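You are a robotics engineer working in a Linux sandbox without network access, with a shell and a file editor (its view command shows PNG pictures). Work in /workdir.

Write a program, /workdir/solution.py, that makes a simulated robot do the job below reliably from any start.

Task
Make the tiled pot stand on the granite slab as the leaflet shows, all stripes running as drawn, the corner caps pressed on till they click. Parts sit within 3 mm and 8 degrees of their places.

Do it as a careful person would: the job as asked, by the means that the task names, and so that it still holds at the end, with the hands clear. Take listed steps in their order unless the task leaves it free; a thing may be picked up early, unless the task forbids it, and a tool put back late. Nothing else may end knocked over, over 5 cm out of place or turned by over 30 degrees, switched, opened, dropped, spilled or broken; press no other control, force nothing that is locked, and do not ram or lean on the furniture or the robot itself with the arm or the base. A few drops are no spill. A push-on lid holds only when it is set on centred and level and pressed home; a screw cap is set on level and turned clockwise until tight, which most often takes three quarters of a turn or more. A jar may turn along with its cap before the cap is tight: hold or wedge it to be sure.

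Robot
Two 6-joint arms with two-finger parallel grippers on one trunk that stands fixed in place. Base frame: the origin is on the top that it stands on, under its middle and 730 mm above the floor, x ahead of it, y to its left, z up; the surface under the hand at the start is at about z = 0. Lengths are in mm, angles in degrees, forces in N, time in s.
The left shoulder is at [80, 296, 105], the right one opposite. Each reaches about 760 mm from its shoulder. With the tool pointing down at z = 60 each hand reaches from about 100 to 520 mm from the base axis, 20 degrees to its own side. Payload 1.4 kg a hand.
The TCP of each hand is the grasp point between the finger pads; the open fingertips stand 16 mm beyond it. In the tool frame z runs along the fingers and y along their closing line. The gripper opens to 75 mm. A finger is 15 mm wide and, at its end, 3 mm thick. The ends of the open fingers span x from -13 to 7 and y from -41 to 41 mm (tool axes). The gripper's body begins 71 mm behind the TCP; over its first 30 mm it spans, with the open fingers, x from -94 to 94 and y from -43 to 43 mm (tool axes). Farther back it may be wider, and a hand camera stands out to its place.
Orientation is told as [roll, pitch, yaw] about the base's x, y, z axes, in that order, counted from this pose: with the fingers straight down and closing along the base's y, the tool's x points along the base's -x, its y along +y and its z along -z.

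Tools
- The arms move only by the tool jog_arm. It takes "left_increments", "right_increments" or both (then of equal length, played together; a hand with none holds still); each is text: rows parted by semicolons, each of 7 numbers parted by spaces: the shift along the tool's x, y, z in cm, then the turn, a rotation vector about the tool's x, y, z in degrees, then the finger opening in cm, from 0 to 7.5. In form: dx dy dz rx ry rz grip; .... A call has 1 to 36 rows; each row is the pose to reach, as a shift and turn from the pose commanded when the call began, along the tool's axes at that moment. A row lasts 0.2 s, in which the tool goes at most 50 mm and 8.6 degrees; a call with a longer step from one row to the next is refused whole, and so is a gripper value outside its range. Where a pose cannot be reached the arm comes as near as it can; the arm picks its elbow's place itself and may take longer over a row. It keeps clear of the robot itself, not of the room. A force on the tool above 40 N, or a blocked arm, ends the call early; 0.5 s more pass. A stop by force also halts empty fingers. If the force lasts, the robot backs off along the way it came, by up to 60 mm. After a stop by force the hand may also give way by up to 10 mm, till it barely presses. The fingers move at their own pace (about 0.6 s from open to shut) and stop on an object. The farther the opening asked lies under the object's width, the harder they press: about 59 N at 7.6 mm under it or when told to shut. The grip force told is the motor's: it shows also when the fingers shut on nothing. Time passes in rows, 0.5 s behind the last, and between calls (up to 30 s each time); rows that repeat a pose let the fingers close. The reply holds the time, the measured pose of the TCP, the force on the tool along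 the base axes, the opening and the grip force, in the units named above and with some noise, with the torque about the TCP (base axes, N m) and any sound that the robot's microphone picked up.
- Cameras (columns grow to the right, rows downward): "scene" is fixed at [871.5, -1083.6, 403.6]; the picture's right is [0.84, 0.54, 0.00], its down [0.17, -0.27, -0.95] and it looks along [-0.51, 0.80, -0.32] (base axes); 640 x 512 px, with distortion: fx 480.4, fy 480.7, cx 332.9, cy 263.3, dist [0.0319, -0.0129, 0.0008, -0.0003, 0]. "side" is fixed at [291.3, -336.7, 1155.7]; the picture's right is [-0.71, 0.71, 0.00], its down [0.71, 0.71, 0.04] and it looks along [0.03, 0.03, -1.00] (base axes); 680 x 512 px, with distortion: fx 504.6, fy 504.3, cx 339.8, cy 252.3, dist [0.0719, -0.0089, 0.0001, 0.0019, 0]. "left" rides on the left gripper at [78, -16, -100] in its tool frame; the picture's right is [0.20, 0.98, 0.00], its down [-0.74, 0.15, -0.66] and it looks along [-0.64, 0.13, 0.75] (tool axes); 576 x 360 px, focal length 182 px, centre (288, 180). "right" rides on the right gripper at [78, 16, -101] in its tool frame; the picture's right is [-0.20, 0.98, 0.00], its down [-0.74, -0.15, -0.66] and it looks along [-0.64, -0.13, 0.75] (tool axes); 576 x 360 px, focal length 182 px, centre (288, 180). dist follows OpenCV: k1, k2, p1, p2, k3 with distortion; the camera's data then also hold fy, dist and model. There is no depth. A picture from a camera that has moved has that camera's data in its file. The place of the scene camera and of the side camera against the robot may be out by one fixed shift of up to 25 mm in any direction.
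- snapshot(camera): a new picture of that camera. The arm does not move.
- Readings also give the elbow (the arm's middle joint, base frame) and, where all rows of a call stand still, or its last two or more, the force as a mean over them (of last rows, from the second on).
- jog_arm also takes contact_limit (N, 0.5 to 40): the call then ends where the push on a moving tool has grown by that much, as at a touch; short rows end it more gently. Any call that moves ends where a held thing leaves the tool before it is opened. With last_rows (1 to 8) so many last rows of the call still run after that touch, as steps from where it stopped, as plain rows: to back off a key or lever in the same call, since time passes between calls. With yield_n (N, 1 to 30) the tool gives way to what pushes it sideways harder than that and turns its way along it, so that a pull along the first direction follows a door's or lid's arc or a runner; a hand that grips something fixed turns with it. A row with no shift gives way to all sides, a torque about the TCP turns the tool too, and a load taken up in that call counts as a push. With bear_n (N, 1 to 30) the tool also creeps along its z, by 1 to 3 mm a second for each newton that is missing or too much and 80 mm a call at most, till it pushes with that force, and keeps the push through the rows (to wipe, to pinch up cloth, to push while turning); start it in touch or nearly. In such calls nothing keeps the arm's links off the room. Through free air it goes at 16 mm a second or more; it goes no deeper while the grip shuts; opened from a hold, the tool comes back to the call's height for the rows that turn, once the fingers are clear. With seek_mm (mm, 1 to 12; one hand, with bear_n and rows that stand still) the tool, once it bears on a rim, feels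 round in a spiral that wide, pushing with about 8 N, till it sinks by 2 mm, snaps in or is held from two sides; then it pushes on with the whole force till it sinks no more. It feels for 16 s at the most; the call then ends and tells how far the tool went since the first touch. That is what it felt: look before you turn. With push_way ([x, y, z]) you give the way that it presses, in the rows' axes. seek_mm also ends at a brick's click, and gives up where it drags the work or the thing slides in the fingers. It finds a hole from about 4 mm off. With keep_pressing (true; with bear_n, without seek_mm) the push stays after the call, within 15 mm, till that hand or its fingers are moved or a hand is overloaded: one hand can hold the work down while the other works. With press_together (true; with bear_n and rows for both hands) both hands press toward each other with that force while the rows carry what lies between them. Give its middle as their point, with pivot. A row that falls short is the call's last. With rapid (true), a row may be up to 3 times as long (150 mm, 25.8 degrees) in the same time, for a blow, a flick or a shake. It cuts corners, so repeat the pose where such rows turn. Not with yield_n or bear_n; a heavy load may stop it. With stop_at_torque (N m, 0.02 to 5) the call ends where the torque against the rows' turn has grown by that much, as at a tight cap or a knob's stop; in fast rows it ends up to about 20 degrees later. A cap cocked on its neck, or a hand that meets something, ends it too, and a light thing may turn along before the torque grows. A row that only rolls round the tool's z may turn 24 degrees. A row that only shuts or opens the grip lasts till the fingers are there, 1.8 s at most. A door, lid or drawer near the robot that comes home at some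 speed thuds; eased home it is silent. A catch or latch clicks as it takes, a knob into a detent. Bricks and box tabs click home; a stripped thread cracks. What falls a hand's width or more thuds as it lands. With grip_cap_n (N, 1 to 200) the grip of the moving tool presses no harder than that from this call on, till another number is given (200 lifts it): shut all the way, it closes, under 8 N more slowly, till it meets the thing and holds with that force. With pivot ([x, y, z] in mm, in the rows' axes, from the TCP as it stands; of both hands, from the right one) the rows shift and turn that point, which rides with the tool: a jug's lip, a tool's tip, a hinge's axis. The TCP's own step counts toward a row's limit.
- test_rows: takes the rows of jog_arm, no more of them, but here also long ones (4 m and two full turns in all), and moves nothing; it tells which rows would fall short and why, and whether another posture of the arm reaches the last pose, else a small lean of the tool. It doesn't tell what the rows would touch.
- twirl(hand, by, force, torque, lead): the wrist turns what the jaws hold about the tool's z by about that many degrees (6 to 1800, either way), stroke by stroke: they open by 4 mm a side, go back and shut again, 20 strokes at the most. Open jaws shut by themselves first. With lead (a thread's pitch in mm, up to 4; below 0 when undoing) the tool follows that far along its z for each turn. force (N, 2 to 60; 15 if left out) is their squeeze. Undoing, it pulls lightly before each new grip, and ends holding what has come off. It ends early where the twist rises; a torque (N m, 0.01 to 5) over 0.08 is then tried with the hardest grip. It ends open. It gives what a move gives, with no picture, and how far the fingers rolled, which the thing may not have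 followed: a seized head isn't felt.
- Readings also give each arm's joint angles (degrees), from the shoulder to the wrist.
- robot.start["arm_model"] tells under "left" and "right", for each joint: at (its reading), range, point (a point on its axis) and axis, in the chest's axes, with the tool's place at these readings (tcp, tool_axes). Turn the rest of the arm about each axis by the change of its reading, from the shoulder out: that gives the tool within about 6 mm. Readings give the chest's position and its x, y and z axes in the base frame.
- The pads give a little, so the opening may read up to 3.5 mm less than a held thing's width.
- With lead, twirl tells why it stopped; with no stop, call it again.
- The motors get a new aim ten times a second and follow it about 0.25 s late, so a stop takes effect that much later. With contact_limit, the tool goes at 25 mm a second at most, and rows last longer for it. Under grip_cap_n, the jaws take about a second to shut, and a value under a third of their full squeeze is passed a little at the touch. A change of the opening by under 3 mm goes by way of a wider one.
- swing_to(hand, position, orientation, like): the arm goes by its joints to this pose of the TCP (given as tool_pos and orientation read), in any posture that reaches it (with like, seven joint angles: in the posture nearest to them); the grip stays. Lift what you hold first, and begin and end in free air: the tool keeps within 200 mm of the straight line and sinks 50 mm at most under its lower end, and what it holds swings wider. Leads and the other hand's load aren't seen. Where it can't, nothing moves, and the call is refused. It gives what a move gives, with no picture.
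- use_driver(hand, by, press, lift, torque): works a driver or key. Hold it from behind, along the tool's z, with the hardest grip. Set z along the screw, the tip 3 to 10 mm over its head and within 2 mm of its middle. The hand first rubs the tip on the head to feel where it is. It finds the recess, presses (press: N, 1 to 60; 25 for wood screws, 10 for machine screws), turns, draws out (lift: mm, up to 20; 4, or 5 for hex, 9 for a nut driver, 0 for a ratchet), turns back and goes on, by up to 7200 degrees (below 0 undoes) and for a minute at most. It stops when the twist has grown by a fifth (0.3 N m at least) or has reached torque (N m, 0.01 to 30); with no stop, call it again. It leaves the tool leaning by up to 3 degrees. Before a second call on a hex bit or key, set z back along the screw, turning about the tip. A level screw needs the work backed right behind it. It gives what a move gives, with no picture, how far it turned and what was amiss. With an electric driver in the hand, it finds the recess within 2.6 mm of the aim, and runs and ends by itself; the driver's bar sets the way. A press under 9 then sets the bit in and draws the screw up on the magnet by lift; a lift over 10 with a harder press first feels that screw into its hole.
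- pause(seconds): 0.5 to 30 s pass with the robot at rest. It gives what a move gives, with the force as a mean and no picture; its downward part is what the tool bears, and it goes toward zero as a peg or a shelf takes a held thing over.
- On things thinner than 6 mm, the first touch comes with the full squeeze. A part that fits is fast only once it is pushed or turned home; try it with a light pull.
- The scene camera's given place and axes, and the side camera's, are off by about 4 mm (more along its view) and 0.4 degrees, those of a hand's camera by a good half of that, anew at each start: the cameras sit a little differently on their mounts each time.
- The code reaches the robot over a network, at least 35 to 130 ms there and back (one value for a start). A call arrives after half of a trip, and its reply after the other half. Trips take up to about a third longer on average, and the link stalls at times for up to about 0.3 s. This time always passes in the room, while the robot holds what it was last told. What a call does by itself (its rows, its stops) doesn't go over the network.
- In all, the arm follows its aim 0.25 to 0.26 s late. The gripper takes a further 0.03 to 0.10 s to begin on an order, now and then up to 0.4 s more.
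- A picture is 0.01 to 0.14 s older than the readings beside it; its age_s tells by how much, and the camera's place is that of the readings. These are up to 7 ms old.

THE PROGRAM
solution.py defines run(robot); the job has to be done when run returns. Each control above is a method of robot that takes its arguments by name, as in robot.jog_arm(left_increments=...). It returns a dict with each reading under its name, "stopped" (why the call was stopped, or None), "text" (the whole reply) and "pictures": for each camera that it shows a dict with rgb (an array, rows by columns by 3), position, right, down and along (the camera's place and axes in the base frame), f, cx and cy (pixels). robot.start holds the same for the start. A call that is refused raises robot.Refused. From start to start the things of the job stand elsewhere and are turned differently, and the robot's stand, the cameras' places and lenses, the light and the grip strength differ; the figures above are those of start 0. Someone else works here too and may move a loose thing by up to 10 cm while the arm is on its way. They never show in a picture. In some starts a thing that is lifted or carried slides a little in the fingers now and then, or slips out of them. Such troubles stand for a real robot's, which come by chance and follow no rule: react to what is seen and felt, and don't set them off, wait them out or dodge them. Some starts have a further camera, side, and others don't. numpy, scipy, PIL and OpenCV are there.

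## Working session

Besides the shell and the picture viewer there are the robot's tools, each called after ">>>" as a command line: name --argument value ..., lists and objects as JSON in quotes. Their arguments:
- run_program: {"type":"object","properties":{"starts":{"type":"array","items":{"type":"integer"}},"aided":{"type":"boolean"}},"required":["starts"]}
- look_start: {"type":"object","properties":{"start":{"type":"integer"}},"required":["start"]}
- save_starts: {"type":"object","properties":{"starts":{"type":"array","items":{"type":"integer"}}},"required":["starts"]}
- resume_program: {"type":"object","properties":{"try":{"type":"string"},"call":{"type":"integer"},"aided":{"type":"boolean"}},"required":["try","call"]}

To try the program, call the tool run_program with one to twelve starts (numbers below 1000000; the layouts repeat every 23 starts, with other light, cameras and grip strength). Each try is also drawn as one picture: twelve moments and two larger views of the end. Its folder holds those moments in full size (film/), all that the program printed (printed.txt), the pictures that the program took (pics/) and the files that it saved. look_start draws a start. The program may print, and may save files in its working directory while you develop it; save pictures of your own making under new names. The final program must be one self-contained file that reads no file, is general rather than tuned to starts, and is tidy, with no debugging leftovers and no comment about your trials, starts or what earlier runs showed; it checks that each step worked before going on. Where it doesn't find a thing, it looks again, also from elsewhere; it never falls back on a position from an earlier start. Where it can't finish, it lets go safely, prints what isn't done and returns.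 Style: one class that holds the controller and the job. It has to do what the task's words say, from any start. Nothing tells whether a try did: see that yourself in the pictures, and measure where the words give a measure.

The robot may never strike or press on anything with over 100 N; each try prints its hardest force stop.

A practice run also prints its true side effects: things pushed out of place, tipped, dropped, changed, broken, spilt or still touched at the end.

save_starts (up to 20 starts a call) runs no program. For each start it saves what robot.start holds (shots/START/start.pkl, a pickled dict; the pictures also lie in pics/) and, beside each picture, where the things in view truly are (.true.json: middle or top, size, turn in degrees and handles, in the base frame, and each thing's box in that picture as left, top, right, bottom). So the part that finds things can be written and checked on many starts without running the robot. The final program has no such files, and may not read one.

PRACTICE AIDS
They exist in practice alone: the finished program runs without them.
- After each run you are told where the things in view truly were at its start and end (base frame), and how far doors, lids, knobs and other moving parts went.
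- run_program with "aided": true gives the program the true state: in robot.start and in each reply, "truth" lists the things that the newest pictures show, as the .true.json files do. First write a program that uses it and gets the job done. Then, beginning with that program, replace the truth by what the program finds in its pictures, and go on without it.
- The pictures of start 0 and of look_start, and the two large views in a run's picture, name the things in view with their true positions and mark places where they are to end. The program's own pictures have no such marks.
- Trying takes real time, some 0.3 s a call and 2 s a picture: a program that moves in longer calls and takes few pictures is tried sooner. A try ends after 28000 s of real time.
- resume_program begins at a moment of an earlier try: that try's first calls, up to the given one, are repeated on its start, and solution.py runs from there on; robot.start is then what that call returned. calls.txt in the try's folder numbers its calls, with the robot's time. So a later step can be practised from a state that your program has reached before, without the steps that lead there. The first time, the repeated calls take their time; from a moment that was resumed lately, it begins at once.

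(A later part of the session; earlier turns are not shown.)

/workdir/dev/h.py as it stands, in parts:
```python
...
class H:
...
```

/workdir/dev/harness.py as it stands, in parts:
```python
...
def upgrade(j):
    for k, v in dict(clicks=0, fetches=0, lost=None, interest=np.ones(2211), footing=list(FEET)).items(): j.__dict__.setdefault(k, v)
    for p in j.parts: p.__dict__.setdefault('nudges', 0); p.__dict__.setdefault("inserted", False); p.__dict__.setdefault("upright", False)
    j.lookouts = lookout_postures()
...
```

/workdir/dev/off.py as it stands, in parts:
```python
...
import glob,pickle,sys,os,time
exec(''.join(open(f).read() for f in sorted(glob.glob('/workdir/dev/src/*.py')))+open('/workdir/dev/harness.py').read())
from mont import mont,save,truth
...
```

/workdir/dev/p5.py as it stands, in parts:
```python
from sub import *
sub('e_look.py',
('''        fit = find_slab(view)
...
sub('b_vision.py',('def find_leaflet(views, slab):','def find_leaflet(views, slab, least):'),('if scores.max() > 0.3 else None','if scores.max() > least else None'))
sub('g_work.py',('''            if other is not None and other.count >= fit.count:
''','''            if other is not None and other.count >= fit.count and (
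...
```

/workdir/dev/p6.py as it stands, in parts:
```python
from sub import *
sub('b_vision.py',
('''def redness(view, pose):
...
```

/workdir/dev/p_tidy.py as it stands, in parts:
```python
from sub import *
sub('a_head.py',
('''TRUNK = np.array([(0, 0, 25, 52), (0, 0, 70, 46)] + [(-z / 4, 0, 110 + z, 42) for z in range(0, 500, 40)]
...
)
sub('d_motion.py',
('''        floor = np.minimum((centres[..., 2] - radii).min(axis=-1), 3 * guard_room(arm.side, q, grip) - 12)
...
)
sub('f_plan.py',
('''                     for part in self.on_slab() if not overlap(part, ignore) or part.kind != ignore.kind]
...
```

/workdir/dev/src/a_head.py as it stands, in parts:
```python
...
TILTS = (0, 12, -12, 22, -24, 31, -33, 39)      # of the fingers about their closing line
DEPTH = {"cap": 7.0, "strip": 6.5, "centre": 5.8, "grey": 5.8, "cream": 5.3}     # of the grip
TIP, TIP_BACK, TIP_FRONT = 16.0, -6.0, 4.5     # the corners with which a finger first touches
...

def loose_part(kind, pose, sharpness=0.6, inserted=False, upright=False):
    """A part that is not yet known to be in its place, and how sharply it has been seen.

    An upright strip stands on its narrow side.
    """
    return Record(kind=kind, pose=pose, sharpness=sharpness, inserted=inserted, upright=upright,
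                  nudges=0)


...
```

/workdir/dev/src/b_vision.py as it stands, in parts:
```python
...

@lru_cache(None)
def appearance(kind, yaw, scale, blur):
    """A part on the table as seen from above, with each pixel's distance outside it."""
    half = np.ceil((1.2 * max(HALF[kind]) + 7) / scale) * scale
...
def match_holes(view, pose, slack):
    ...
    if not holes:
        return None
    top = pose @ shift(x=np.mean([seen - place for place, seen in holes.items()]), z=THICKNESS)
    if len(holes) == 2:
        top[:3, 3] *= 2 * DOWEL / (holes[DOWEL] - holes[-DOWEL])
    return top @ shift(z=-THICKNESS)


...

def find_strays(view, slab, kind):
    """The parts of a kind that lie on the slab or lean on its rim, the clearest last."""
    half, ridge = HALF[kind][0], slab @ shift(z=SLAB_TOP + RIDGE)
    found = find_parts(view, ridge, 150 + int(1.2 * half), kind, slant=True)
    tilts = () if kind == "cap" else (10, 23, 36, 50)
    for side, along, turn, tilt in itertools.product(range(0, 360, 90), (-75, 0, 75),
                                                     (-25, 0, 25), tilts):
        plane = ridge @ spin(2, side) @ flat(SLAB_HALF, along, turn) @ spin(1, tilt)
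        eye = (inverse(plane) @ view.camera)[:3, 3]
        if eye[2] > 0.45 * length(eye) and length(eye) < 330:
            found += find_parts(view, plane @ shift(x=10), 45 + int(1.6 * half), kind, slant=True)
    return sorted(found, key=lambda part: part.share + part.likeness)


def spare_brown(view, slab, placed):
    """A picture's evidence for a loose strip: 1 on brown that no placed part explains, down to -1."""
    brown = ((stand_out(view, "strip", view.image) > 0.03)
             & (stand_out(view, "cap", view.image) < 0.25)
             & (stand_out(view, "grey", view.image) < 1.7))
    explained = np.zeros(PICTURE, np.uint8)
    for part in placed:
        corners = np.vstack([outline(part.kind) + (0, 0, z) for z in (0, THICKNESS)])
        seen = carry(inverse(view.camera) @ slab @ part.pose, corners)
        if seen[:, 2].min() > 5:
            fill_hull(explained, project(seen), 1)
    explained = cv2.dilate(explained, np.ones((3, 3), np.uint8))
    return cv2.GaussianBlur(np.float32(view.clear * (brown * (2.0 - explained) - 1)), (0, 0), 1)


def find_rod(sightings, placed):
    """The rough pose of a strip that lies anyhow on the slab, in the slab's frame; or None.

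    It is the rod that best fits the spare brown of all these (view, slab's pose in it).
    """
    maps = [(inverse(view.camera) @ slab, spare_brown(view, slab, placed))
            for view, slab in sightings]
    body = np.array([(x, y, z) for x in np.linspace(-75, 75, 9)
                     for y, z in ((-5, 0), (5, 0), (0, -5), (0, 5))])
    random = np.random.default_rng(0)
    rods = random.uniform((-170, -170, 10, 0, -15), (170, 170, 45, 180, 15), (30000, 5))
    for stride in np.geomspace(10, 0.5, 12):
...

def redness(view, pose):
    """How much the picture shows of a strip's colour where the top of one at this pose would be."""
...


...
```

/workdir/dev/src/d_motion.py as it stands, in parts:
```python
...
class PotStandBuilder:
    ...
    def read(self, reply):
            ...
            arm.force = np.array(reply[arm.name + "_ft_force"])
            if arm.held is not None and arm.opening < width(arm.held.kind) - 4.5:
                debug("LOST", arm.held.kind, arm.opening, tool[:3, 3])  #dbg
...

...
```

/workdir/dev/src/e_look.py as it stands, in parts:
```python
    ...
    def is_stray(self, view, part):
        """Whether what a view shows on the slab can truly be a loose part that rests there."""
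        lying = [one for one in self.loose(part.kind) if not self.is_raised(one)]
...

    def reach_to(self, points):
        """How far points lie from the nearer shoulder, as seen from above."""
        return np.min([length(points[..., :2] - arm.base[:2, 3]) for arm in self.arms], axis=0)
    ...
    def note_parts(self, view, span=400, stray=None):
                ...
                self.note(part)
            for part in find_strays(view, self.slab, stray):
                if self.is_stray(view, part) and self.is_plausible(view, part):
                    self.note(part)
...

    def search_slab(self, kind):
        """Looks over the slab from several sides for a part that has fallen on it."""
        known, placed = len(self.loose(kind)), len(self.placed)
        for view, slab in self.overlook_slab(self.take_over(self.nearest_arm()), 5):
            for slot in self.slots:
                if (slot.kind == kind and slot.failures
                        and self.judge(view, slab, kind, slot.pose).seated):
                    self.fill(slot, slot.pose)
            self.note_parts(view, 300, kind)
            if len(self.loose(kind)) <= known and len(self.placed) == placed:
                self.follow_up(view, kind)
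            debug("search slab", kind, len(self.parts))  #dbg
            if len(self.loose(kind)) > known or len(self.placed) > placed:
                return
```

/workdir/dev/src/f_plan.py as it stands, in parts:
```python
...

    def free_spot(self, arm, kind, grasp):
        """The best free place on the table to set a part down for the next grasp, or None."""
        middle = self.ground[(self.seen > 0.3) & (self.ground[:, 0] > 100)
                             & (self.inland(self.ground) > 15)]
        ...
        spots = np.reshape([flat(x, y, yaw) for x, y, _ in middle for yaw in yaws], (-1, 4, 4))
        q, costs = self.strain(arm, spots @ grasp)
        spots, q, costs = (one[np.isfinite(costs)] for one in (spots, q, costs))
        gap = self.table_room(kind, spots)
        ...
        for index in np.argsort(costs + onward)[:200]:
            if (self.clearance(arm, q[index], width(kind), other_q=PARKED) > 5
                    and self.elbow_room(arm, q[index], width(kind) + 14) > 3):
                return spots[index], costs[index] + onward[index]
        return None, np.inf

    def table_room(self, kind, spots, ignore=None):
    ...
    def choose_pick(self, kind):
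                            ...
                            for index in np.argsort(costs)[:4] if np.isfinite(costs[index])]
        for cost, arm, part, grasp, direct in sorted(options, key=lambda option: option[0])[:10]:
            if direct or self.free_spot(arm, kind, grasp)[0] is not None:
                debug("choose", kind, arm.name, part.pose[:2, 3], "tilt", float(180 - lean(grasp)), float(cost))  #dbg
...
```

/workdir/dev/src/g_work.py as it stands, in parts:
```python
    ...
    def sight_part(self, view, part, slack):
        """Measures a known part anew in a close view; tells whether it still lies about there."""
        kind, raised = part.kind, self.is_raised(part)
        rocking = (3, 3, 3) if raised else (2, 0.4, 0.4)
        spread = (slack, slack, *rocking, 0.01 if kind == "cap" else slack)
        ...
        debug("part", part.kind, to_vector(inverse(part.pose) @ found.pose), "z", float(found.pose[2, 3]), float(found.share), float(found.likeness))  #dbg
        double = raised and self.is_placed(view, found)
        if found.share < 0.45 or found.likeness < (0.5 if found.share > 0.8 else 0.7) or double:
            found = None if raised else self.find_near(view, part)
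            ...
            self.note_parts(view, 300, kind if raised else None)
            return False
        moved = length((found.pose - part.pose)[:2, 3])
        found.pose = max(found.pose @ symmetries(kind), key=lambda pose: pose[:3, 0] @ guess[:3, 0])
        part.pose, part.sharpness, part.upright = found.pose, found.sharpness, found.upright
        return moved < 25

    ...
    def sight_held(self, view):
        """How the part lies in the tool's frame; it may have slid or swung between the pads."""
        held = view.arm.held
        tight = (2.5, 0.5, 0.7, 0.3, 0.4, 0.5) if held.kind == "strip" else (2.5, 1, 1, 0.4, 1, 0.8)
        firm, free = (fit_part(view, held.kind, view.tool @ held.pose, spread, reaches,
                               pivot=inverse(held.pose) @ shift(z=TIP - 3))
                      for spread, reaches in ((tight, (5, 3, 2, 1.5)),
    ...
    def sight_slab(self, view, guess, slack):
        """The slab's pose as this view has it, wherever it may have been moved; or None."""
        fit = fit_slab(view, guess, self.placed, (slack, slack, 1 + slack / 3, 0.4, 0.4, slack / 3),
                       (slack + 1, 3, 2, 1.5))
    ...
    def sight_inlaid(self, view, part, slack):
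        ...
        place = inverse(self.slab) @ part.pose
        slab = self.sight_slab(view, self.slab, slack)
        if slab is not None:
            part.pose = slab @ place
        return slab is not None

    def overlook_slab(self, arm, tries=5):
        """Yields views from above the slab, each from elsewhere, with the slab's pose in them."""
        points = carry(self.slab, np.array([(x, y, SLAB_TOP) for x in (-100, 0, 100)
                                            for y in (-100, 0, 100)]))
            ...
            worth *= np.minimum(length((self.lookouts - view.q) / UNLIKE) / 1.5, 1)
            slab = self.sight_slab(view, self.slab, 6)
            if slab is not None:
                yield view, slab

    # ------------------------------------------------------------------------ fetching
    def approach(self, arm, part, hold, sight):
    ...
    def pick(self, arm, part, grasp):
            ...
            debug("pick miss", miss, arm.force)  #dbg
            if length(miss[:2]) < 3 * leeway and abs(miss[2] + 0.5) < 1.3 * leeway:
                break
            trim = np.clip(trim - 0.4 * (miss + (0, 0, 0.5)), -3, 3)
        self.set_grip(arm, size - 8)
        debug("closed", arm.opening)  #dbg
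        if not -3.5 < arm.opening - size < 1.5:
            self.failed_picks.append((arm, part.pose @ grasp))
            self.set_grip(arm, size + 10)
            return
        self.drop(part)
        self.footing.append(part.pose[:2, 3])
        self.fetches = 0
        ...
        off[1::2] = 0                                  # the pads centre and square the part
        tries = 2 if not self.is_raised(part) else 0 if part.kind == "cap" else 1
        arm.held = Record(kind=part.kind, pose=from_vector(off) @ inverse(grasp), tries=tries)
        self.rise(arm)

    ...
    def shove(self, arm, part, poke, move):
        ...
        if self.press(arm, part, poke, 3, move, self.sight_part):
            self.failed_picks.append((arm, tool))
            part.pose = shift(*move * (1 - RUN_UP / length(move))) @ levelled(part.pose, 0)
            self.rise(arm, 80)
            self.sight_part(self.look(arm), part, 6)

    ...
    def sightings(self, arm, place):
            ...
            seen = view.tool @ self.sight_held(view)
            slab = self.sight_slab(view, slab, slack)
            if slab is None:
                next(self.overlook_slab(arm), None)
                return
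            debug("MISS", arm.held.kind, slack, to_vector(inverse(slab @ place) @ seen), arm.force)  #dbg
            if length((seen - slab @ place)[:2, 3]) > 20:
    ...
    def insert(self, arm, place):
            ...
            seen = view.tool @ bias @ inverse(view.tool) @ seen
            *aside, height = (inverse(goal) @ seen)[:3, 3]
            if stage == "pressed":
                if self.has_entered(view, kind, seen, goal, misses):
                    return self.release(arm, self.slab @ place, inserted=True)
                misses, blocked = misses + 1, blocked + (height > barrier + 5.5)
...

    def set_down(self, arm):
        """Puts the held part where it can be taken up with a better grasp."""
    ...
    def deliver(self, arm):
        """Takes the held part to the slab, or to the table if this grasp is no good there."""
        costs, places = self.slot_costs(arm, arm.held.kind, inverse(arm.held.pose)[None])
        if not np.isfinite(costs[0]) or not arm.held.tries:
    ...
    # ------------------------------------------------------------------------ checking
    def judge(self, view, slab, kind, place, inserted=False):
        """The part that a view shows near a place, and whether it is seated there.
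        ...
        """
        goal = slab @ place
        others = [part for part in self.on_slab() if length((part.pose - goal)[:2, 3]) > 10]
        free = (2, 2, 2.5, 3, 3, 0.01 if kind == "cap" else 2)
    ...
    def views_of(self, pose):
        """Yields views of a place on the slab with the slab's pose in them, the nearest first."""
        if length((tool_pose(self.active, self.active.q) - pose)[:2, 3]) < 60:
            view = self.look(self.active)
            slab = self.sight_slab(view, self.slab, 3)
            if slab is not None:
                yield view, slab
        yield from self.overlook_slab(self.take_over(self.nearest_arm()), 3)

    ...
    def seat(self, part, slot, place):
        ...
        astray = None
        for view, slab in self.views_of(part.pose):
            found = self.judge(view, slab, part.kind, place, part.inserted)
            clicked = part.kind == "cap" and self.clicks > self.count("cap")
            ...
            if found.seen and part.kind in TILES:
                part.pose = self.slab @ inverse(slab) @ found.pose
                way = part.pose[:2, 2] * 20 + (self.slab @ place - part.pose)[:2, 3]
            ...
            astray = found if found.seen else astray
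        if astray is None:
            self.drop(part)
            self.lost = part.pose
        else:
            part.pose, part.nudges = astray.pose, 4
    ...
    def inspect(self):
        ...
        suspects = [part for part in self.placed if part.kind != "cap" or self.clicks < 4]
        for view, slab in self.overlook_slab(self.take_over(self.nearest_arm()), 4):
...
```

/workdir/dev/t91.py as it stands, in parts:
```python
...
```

View /workdir/dev/a.png

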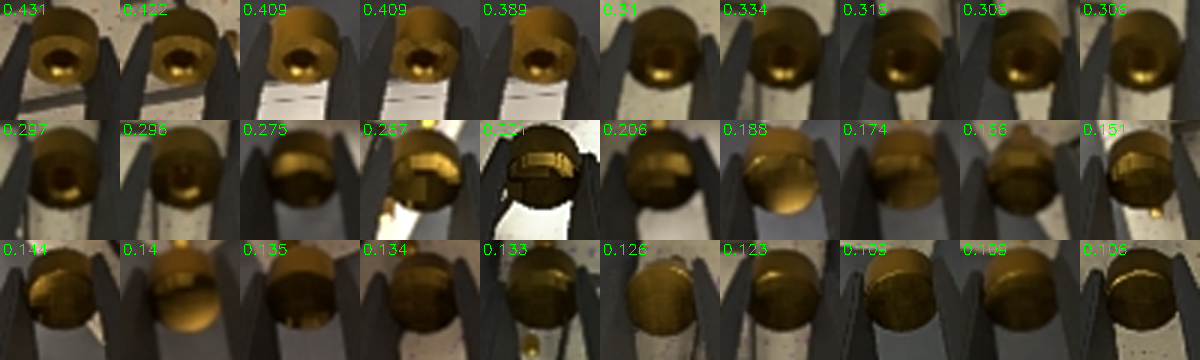

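```bash
cd /workdir/dev; cat > p7.py <<'E'
from sub import *
sub('a_head.py',
('''def loose_part(kind, pose, sharpness=0.6, inserted=False, upright=False):
    """A part that is not yet known to be in its place, and how sharply it has been seen.

    An upright strip stands on its narrow side.
    """
    return Record(kind=kind, pose=pose, sharpness=sharpness, inserted=inserted, upright=upright,
                  nudges=0)
''','''def loose_part(kind, pose, sharpness=0.6, inserted=False, upright=False, rough=False):
    """A part that is not yet known to be in its place, and how sharply it has been seen.

    An upright strip stands on its narrow side; a rough one lies on the slab, on any side.
    """
    return Record(kind=kind, pose=pose, sharpness=sharpness, inserted=inserted, upright=upright,
                  rough=rough, nudges=0)
'''),
('''DEPTH = {''','''SWING = 38.0                                    # of the fingers to each side, to roll a cap over
DEPTH = {'''),
('''@lru_cache(None)
def pokes():
''','''def rolling_holds(tilts, height):
    """The tool's poses, at these tilts, with a cap's middle between the pads at that height."""
    return shift(z=height) @ spin(1, 180 - np.array(tilts, float)) @ shift(z=2 - TIP)


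@lru_cache(None)
def pokes():
'''),
)
cut('b_vision.py','def find_strays(','def redness(','''def find_strays(view, slab, kind):
    """The caps or tiles of a kind that lie on the slab or lean on its rim, the clearest last."""
    half, ridge = HALF[kind][0], slab @ shift(z=SLAB_TOP + RIDGE)
    found = find_parts(view, ridge, 150 + int(1.2 * half), kind, slant=True)
    tilts = (10, 23, 36, 48, 60) if kind in TILES else ()
    for side, along, turn, tilt in itertools.product(range(0, 360, 90), (-75, 0, 75),
                                                     (-25, 0, 25), tilts):
        plane = ridge @ spin(2, side) @ flat(SLAB_HALF, along, turn) @ spin(1, tilt)
        eye = (inverse(plane) @ view.camera)[:3, 3]
        if eye[2] > 0.45 * length(eye) and length(eye) < 330:
            found += find_parts(view, plane @ shift(x=10), 45 + int(1.6 * half), kind, slant=True)
    return sorted(found, key=lambda part: part.share + part.likeness)


def spare_brown(view, known):
    """A picture's evidence for a further strip: 1 on brown that no known part explains, 0 where
    one may or where the hand hides it, else -1."""
    brown = ((stand_out(view, "strip", view.image) > 0.03)
             & (stand_out(view, "cap", view.image) < 0.25)
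             & (stand_out(view, "grey", view.image) < 1.7))
    explained = np.zeros(PICTURE, np.uint8)
    for part in known:
        corners = np.vstack([outline(part.kind) + (0, 0, z) for z in (0, THICKNESS)])
        seen = carry(inverse(view.camera) @ view.slab @ part.pose, corners)
        if seen[:, 2].min() > 5:
            fill_hull(explained, project(seen), 1)
    explained = cv2.dilate(explained, np.ones((3, 3), np.uint8))
    return cv2.GaussianBlur(np.float32(view.clear * (brown * (2.0 - explained) - 1)), (0, 0), 1)


def find_rod(views, known):
    """The rough pose of a further strip that lies anyhow on the slab, in the slab's frame; or None.

    It is the rod (x, y, z, yaw, pitch, roll) that best fits the spare brown of all views.
    """
    maps = [(inverse(view.camera) @ view.slab, spare_brown(view, known)) for view in views]
    body = np.array(list(itertools.product(np.linspace(-75, 75, 9), (-7, 7), (-3.5, 3.5))))
    random = np.random.default_rng(0)
    rods = random.uniform((-170, -170, 10, 0, -15, 0), (170, 170, 45, 180, 15, 180), (30000, 6))
    for stride in np.geomspace(10, 0.5, 14):
        poses = spin(2, rods[:, 3]) @ spin(1, rods[:, 4])
        poses[:, :3, 3] = rods[:, :3]
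        points = carry(poses @ spin(0, rods[:, 5]), body)
        scores = np.mean([sample(evidence, project(carry(slab, points))).mean(axis=1)
                          for slab, evidence in maps], axis=0)
        best = np.argsort(-scores)[:40]
        debug("rod", rods[best[0]], float(scores[best[0]])) if stride < 0.51 else 0  #dbg
        steps = stride * random.normal(size=(60, 40, 6)) * (1, 1, 0.5, 0.7, 0.5, 6)
        rods = (rods[best] + steps).reshape(-1, 6)
    return poses[best[0]] @ shift(z=-THICKNESS / 2) if scores[best[0]] > 0.15 else None


def pitting(view, pose):
    """How uneven the top of a cap at this pose looks: little, unless its socket is uppermost."""
    x, y = (axis.ravel() for axis in turned_grid(6, 0.75, 0))
    top = np.c_[x, y, 0 * x + THICKNESS][np.hypot(x, y) < 5.6]
    colours = sample(view.image, project(carry(inverse(view.camera) @ pose, top)))
    shade, shading = np.log(colours[:, :2].mean(axis=1) + 10), np.linalg.qr(top)[0]
    return np.std(shade - shading @ (shade @ shading))


''')
sub('d_motion.py',
('arm.opening < width(arm.held.kind) - 4.5:','arm.opening < arm.held.width - 4:'))
sub('e_look.py',
('''        """Whether what a view shows on the slab can truly be a loose part that rests there."""''',
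 '''        """Whether what a view shows on the slab can truly be a loose part that rests there."""'''),
('''            for part in find_strays(view, self.slab, stray):
''','''            for part in find_strays(view, self.slab, stray) if stray != "strip" else ():
'''),
('''    def reach_to(self, points):
''','''    def lose(self, part):
        """Gives up what is known of a part; it is looked for round its last place next."""
        self.drop(part)
        self.lost = part.pose

    def reach_to(self, points):
'''))
cut('e_look.py','    def search_slab(',None,'''    def search_slab(self, kind):
        """Looks over the slab from several sides for a part that has fallen on it."""
        known, placed, views = len(self.loose(kind)), len(self.placed), []
        for view in itertools.chain(self.overlook_slab(self.take_over(self.nearest_arm()), 5),
                                    self.overlook_rims() if kind in TILES else ()):
            views.append(view)
            for slot in self.slots:
                if slot.kind == kind and slot.failures and self.judge(view, kind, slot.pose).seated:
                    self.fill(slot, slot.pose)
            self.note_parts(view, 300, kind)
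            if len(self.loose(kind)) <= known and len(self.placed) == placed:
                self.follow_up(view, kind)
            debug("search slab", kind, len(self.parts))  #dbg
            if len(self.loose(kind)) > known or len(self.placed) > placed:
                return
        if kind == "strip" and len(views) > 2:
            lying = [Record(kind=kind, pose=inverse(self.slab) @ part.pose)
                     for part in self.loose(kind)]
            rod = find_rod(views, self.placed + lying)
            if rod is not None:
                part = loose_part(kind, self.slab @ shift(z=-1.5) @ rod)
                part.rough = self.is_raised(part)
                self.parts.append(part)
''')
sub('a_head.py',('upright=False, rough=False):','upright=False):'),('rough=rough, nudges=0','rough=False, nudges=0'))
sub('f_plan.py',
('''    def free_spot(self, arm, kind, grasp):
        """The best free place on the table to set a part down for the next grasp, or None."""
''','''    def free_spot(self, arm, kind, holds):
        """The best free place on the table at which the arm can have these holds on a part."""
'''),
('''        q, costs = self.strain(arm, spots @ grasp)
''','''        q, costs = self.strain(arm, spots[:, None] @ np.array(holds))
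        costs = costs.mean(axis=1)
'''),
('''            if (self.clearance(arm, q[index], width(kind), other_q=PARKED) > 5
                    and self.elbow_room(arm, q[index], width(kind) + 14) > 3):
                return spots[index], costs[index] + onward[index]
        return None, np.inf
''','''            if (self.clearance(arm, q[index], width(kind), other_q=PARKED).min() > 5
                    and self.elbow_room(arm, q[index], width(kind) + 14).min() > 3):
                return spots[index]
        return None
'''),
('self.free_spot(arm, kind, grasp)[0] is not None','self.free_spot(arm, kind, [grasp]) is not None'),
('''        for cost, arm, part, grasp, direct in''','''        for cost, arm, part, grasp, direct in'''),
('''            if direct or self.free_spot''','''            direct &= not part.rough
            if direct or self.free_spot'''),
)
sub('g_work.py',
('''        kind, raised = part.kind, self.is_raised(part)
''','''        if part.rough:
            return self.sight_inlaid(view, part, slack)
        kind, raised = part.kind, self.is_raised(part)
'''),
('''        double = raised and self.is_placed(view, found)
''','''        if raised and kind == "cap" and found.pose[2, 3] < SLAB_TOP:     # too small to tell by size
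            found.pose = levelled(along_ray(view, found.pose, SLAB_TOP))
        double = raised and self.is_placed(view, found)
'''),
('''        """The slab's pose as this view has it, wherever it may have been moved; or None."""
''','''        """Gives a view the slab's pose as it has it, wherever it may have been moved, if it can."""
'''),
('''                return None
        self.slab = levelled(view.camera @ fit.pose, 0)
        return view.camera @ fit.pose
''','''                return False
        view.slab = view.camera @ fit.pose
        self.slab = levelled(view.slab, 0)
        return True
'''),
('''        slab = self.sight_slab(view, self.slab, slack)
        if slab is not None:
            part.pose = slab @ place
        return slab is not None
''','''        if not self.sight_slab(view, self.slab, slack):
            return False
        part.pose = view.slab @ place
        return True
'''),
('''        """Yields views from above the slab, each from elsewhere, with the slab's pose in them."""
''','''        """Yields views that show the slab from above, each from elsewhere."""
'''),
('''            slab = self.sight_slab(view, self.slab, 6)
            if slab is not None:
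                yield view, slab

''','''            if self.sight_slab(view, self.slab, 6):
                yield view

    def overlook_rims(self):
        """Yields views that face what may lean on each of the slab's rims."""
        for side in range(0, 360, 90):
            slope = self.slab @ spin(2, side) @ shift(SLAB_HALF, z=SLAB_TOP) @ spin(1, 50)
            points, worths = carry(slope, np.outer((-100, 0, 100), (0, 1, 0))), []
            for arm in self.arms:
                eyes = (inverse(slope) @ tool_pose(arm, self.lookouts) @ arm.mount)[:, :3, 3]
                sharp = np.minimum(sharpness(arm, self.lookouts, points).min(axis=1), 0.7)
                worths.append(sharp * (eyes[:, 2] / length(eyes) - 0.4))
            index = int(np.argmax(np.max(worths, axis=1)))
            view = self.visit(self.take_over(self.arms[index]), worths[index])
            if view is not None and self.sight_slab(view, self.slab, 6):
                yield view

'''),
# pick
('''            if length(miss[:2]) < 3 * leeway and abs(miss[2] + 0.5) < 1.3 * leeway:
                break
''','''            stopped = self.is_raised(part) and arm.force[2] > 3.5 and 0 < miss[2] < 3.5
            if length(miss[:2]) < 3 * leeway and (abs(miss[2] + 0.5) < 1.3 * leeway or stopped):
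                break
'''),
('''        self.set_grip(arm, size - 8)
        debug("closed", arm.opening)  #dbg
        if not -3.5 < arm.opening - size < 1.5:
            self.failed_picks.append((arm, part.pose @ grasp))
            self.set_grip(arm, size + 10)
            return
        self.drop(part)
''','''        self.take(arm, part, grasp)

    def take(self, arm, part, grasp):
        """Shuts the fingers and lifts the part, if the opening shows that they have it."""
        size = width(part.kind)
        least, most = (THICKNESS, size + 2) if part.rough else (size, size)
        self.set_grip(arm, least - 8)
        debug("closed", arm.opening)  #dbg
        if not least - 3.5 < arm.opening < most + 1.5:
            self.failed_picks.append((arm, part.pose @ grasp))
            self.set_grip(arm, max(size, arm.opening) + 10)
            if part.rough:
                self.lose(part)
            return
        self.drop(part)
'''),
('''        tries = 2 if not self.is_raised(part) else 0 if part.kind == "cap" else 1
        arm.held = Record(kind=part.kind, pose=from_vector(off) @ inverse(grasp), tries=tries)
''','''        tries = 2 if not self.is_raised(part) else 1 if part.kind in TILES else 0
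        arm.held = Record(kind=part.kind, pose=from_vector(off) @ inverse(grasp), tries=tries,
                          width=least, rough=part.rough, pitting=[])
'''),
('''            self.failed_picks.append((arm, tool))
            part.pose = shift(*move''','''            self.failed_picks.append((arm, tool))
            if self.is_raised(part):
                return self.lose(part)
            part.pose = shift(*move'''),
('''        held = view.arm.held
        tight =''','''        held = view.arm.held
        if held.rough:
            return held.pose
        tight ='''),
('''            slab = self.sight_slab(view, slab, slack)
            if slab is None:
                next(self.overlook_slab(arm), None)
                return
''','''            if not self.sight_slab(view, slab, slack):
                next(self.overlook_slab(arm), None)
                return
            slab = view.slab
'''),
('''            *aside, height = (inverse(goal) @ seen)[:3, 3]
''','''            *aside, height = (inverse(goal) @ seen)[:3, 3]
            if kind == "cap":
                arm.held.pitting.append(pitting(view, seen))
'''),
('''    def judge(self, view, slab, kind, place, inserted=False):''','''    def judge(self, view, kind, place, inserted=False):'''),
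('''        goal = slab @ place
        others =''','''        goal = view.slab @ place
        others ='''),
('''        """Yields views of a place on the slab with the slab's pose in them, the nearest first."""''','''        """Yields views of a place on the slab, the nearest first."""'''),
('''            slab = self.sight_slab(view, self.slab, 3)
            if slab is not None:
                yield view, slab
''','''            if self.sight_slab(view, self.slab, 3):
                yield view
'''),
('''        for view, slab in self.views_of(part.pose):
            found = self.judge(view, slab, part.kind''','''        for view in self.views_of(part.pose):
            found = self.judge(view, part.kind'''),
('self.slab @ inverse(slab) @ found.pose','self.slab @ inverse(view.slab) @ found.pose'),
('''        if astray is None:
            self.drop(part)
            self.lost = part.pose
''','''        if astray is None:
            self.lose(part)
'''),
('''        for view, slab in self.overlook_slab(self.take_over(self.nearest_arm()), 4):
            suspects = [part for part in suspects
                        if not self.judge(view, slab, part.kind, part.pose).seated]
''','''        for view in self.overlook_slab(self.take_over(self.nearest_arm()), 4):
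            suspects = [part for part in suspects
                        if not self.judge(view, part.kind, part.pose).seated]
'''),
)
cut('g_work.py','    def set_down(self, arm):','        costs, places = self.slot_costs','''    def touch_down(self, arm, more_holds=()):
        """Lowers the held part on a free spot of the table and tells the spot; None if it fails."""
        kind = arm.held.kind
        spot = self.free_spot(arm, kind, [inverse(arm.held.pose), *more_holds])
        if spot is None:
            raise RuntimeError(f"there is no room to set the {NAMES[kind]} down")
        debug("spot", spot[:2, 3])  #dbg
        hover = joints_for(arm, shift(z=34) @ spot @ inverse(arm.held.pose))
        if not self.travel(arm, hover) or arm.held is None:
            self.seen[length(self.ground - spot[:3, 3]) < 45] = 0
            return None
        view = self.look(arm)
        self.note_parts(view, 250)
        if self.table_room(kind, spot[None])[0] < 5:
            return None
        self.descend(arm, spot @ inverse(self.sight_held(view)), 16, push=5)
        return None if arm.held is None else spot

    def set_down(self, arm):
        """Puts the held part where it can be taken up with a better grasp."""
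        if self.touch_down(arm) is not None:
            self.release(arm, levelled(tool_pose(arm, arm.q) @ arm.held.pose, 0))

    def turn_over(self, arm):
        """Rights a cap that is upside down: rolls it on its rim, and with a new grip on again."""
        def swing(start, end, height):
            holds = rolling_holds(np.linspace(start, end, 30), height + 6)
            self.follow(arm, np.vstack([arm.command, joints_for(arm, spot @ holds)]))
            self.descend(arm, spot @ rolling_holds(end, height), 6)

        grasp, radius = inverse(arm.held.pose), HALF["cap"][0]
        grasp = spin(2, np.degrees(np.arctan2(grasp[0, 1], grasp[1, 1]))) @ grasp
        arm.held.pose, tilt = inverse(grasp), np.degrees(np.arcsin(grasp[0, 2]))
        spot = self.touch_down(arm, rolling_holds((-SWING, SWING), THICKNESS / 2))
        debug("TURN OVER", float(tilt))  #dbg
        for before, after in ((THICKNESS / 2, radius), (radius, THICKNESS / 2 + 1)):
            if spot is None or arm.held is None:
                return
            self.set_grip(arm, 2 * radius + 10, ease=True)
            self.look(arm)  #dbg
            swing(tilt, -SWING, before)
            self.look(arm)  #dbg
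            self.set_grip(arm, 2 * radius - 8)
            debug("regrip", arm.opening, arm.force)  #dbg
            swing(-SWING, SWING, after)
            self.look(arm)  #dbg
            tilt = SWING
        if arm.held is not None:
            self.release(arm, spot)

    def deliver(self, arm):
        """Takes the held part to the slab, or to the table if it is no good there as it is held."""
        if len(arm.held.pitting) > 4 and np.median(arm.held.pitting) > 0.22:
            return self.turn_over(arm)
''')
E
PYTHONPATH=. python3 p7.py
python3 - <<'E'
s=open('/workdir/dev/harness.py').read()
s=s.replace('''p.__dict__.setdefault("upright", False)''','''p.__dict__.setdefault("upright", False); p.__dict__.setdefault("rough", False)
    for a in j.arms:
        if a.held is not None:
            for k, v in dict(width=width(a.held.kind), rough=False, pitting=[]).items(): a.held.__dict__.setdefault(k, v)''')
open('/workdir/dev/harness.py','w').write(s)
s=open('/workdir/dev/t91.py').read()
s=s.replace("slab=j.sight_slab(v,j.slab,6)\n        if slab is not None: S.append((v,slab))","if j.sight_slab(v,j.slab,6): S.append(v)").replace("for v,slab in S[:3]:\n        e=spare_brown(v,slab,j.placed)","for v in S[:0]:\n        e=spare_brown(v,j.placed)").replace("save('a.png',mont(ims,3))","")
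open('/workdir/dev/t91.py','w').write(s)
E
python3 t91.py; python3 - <<'E'
import sys; sys.path.insert(0,'/workdir/dev')
from off import *
g,_=grasps('cap')
for k in (0,3,30,77):
    G=g[k]; G2=spin(2,np.degrees(np.arctan2(G[0,1],G[1,1])))@G; t=np.degrees(np.arcsin(G2[0,2])); print(TILTS[k%8],t.round(),to_vector(inverse(G2)@rolling_holds(t,5.5)).round(1))
E
```

```text
rod [-95.36  14.34  37.52  98.4   -0.61 124.47] 0.23826804757118225
022_start176 5 2.4 [-92.58  17.77  36.     0.     0.    97.72]
rod [-30.94  71.83  30.97  15.12   5.33  81.22] 0.7636465430259705
022_start183 4 1.9 [ -32.32   72.58   33.     -0.     -0.   -164.23]
rod [ 99.26 -29.89  21.68  70.    21.74  67.84] 0.8716267347335815
022_start160 4 1.8 None
rod [-220.47  179.65   48.08   28.46   19.19  111.04] 0.0
022_start145 5 2.4 None
0 0.0 [-0.8  0.   0.5  0.   0.   0. ]
22 22.0 [1.6 0.  0.5 0.  0.  0. ]
-33 -33.0 [-3.8 -0.  -0.1 -0.  -0.   0. ]
31 31.0 [2.2 0.  0.  0.  0.  0. ]
```

```bash
cd /workdir/dev; ls; wc -l src/*.py; cat build.sh; cat x_drop.py
```

```text
__pycache__
a.png
b.png
ba.pkl
build.sh
c.png
cal.pkl
close.pkl
det.pkl
f1.py
fits0.pkl
fits1.pkl
fs.pkl
guard.pkl
h.py
harness.py
insp.pkl
kin.py
lagdata.pkl
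leaf.pkl
mont.py
off.py
p2.py
p3.py
p4.py
p5.py
p6.py
p7.py
p_tidy.py
pres.pkl
rep
rp.py
shw.py
slabv.pkl
src
sub.py
t1.py
t10.py
t11.py
t12.py
t13.py
t14.py
t15.py
t16.py
t17.py
t18.py
t19.py
t2.py
t20.py
t21.py
t22.py
t23.py
t24.py
t25.py
t26.py
t27.py
t28.py
t29.py
t3.py
t30.py
t31.py
t32.py
t33.py
t34.py
t35.py
t36.py
t37.py
t38.py
t39.py
t4.py
t40.py
t41.py
t42.py
t43.py
t44.py
t45.py
t46.py
t47.py
t48.py
t49.py
t5.py
t50.py
t51.py
t52.py
t53.py
t54.py
t55.py
t56.py
t57.py
t58.py
t59.py
t6.py
t60.py
t61.py
t62.py
t63.py
t64.py
t65.py
t66.py
t67.py
t68.py
t69.py
t7.py
t70.py
t71.py
t72.py
t73.py
t74.py
t75.py
t76.py
t77.py
t78.py
t79.py
t8.py
t80.py
t81.py
t82.py
t83.py
t84.py
t85.py
t86.py
t87.py
t88.py
t89.py
t9.py
t90.py
t91.py
t92.py
tm.py
v.sh
v0.py
x_blind.py
x_drag.py
x_drop.py
x_guard.py
x_open.py
x_rel.py
x_survey.py
x_swing.py
zerr.pkl
   538 src/a_head.py
   474 src/b_vision.py
   224 src/d_motion.py
   347 src/e_look.py
   176 src/f_plan.py
   564 src/g_work.py
     4 src/h_run.py
  2327 total
#!/bin/bash
# build.sh [final] [extra dev file]
cd /workdir/dev
if [ "$1" = final ]; then cat src/*.py | grep -v '#dbg' > ../solution.py
else (cat src/*.py; echo; cat harness.py; [ -n "$1" ] && cat "$1") > ../solution.py; fi
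python3 -m py_compile ../solution.py && wc -l ../solution.py

LIMIT = 2100
def main(job):
    job.survey()
    rng = np.random.default_rng(int(abs(job.slab[0, 3]) * 1000))
    plan = {'cap': rng.integers(0, 7), 'strip': rng.integers(0, 4), 'centre': rng.integers(0, 2), 'grey': rng.integers(0, 4), 'cream': rng.integers(0, 4)}
    debug('plan', plan)
    plain = job.follow
    def follow(arm, path):
        held = arm.held
        if held is None or plan.get(held.kind) != job.count(held.kind): return plain(arm, path)
        rows = paced(arm.side, path, 36, 7.5)
        local = carry(inverse(job.slab), (tool_pose(arm, rows) @ held.pose)[:, :3, 3])
        over = np.flatnonzero(np.abs(local[:, :2]).max(1) < (150 if held.kind == 'strip' else 120))
        if not len(over): return plain(arm, path)
        k = rng.choice(over); del plan[held.kind]
        rows = np.vstack([rows, rows[-1], rows[-1], rows[-1]])[:k + 3]
        grips = [arm.grip] * k + [width(held.kind) + 6] * 3
        debug('INJECT', held.kind, job.count(held.kind), local[k])
        job.play(arm, rows, grips)
        job.play(arm, np.array([arm.command] * 4), [width(held.kind) + 6] * 2 + [arm.grip] * 2)
        arm.command, arm.unsure = arm.q.copy(), True
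        return False
    job.follow = follow
    job.survey = lambda: None
    job.work()
```

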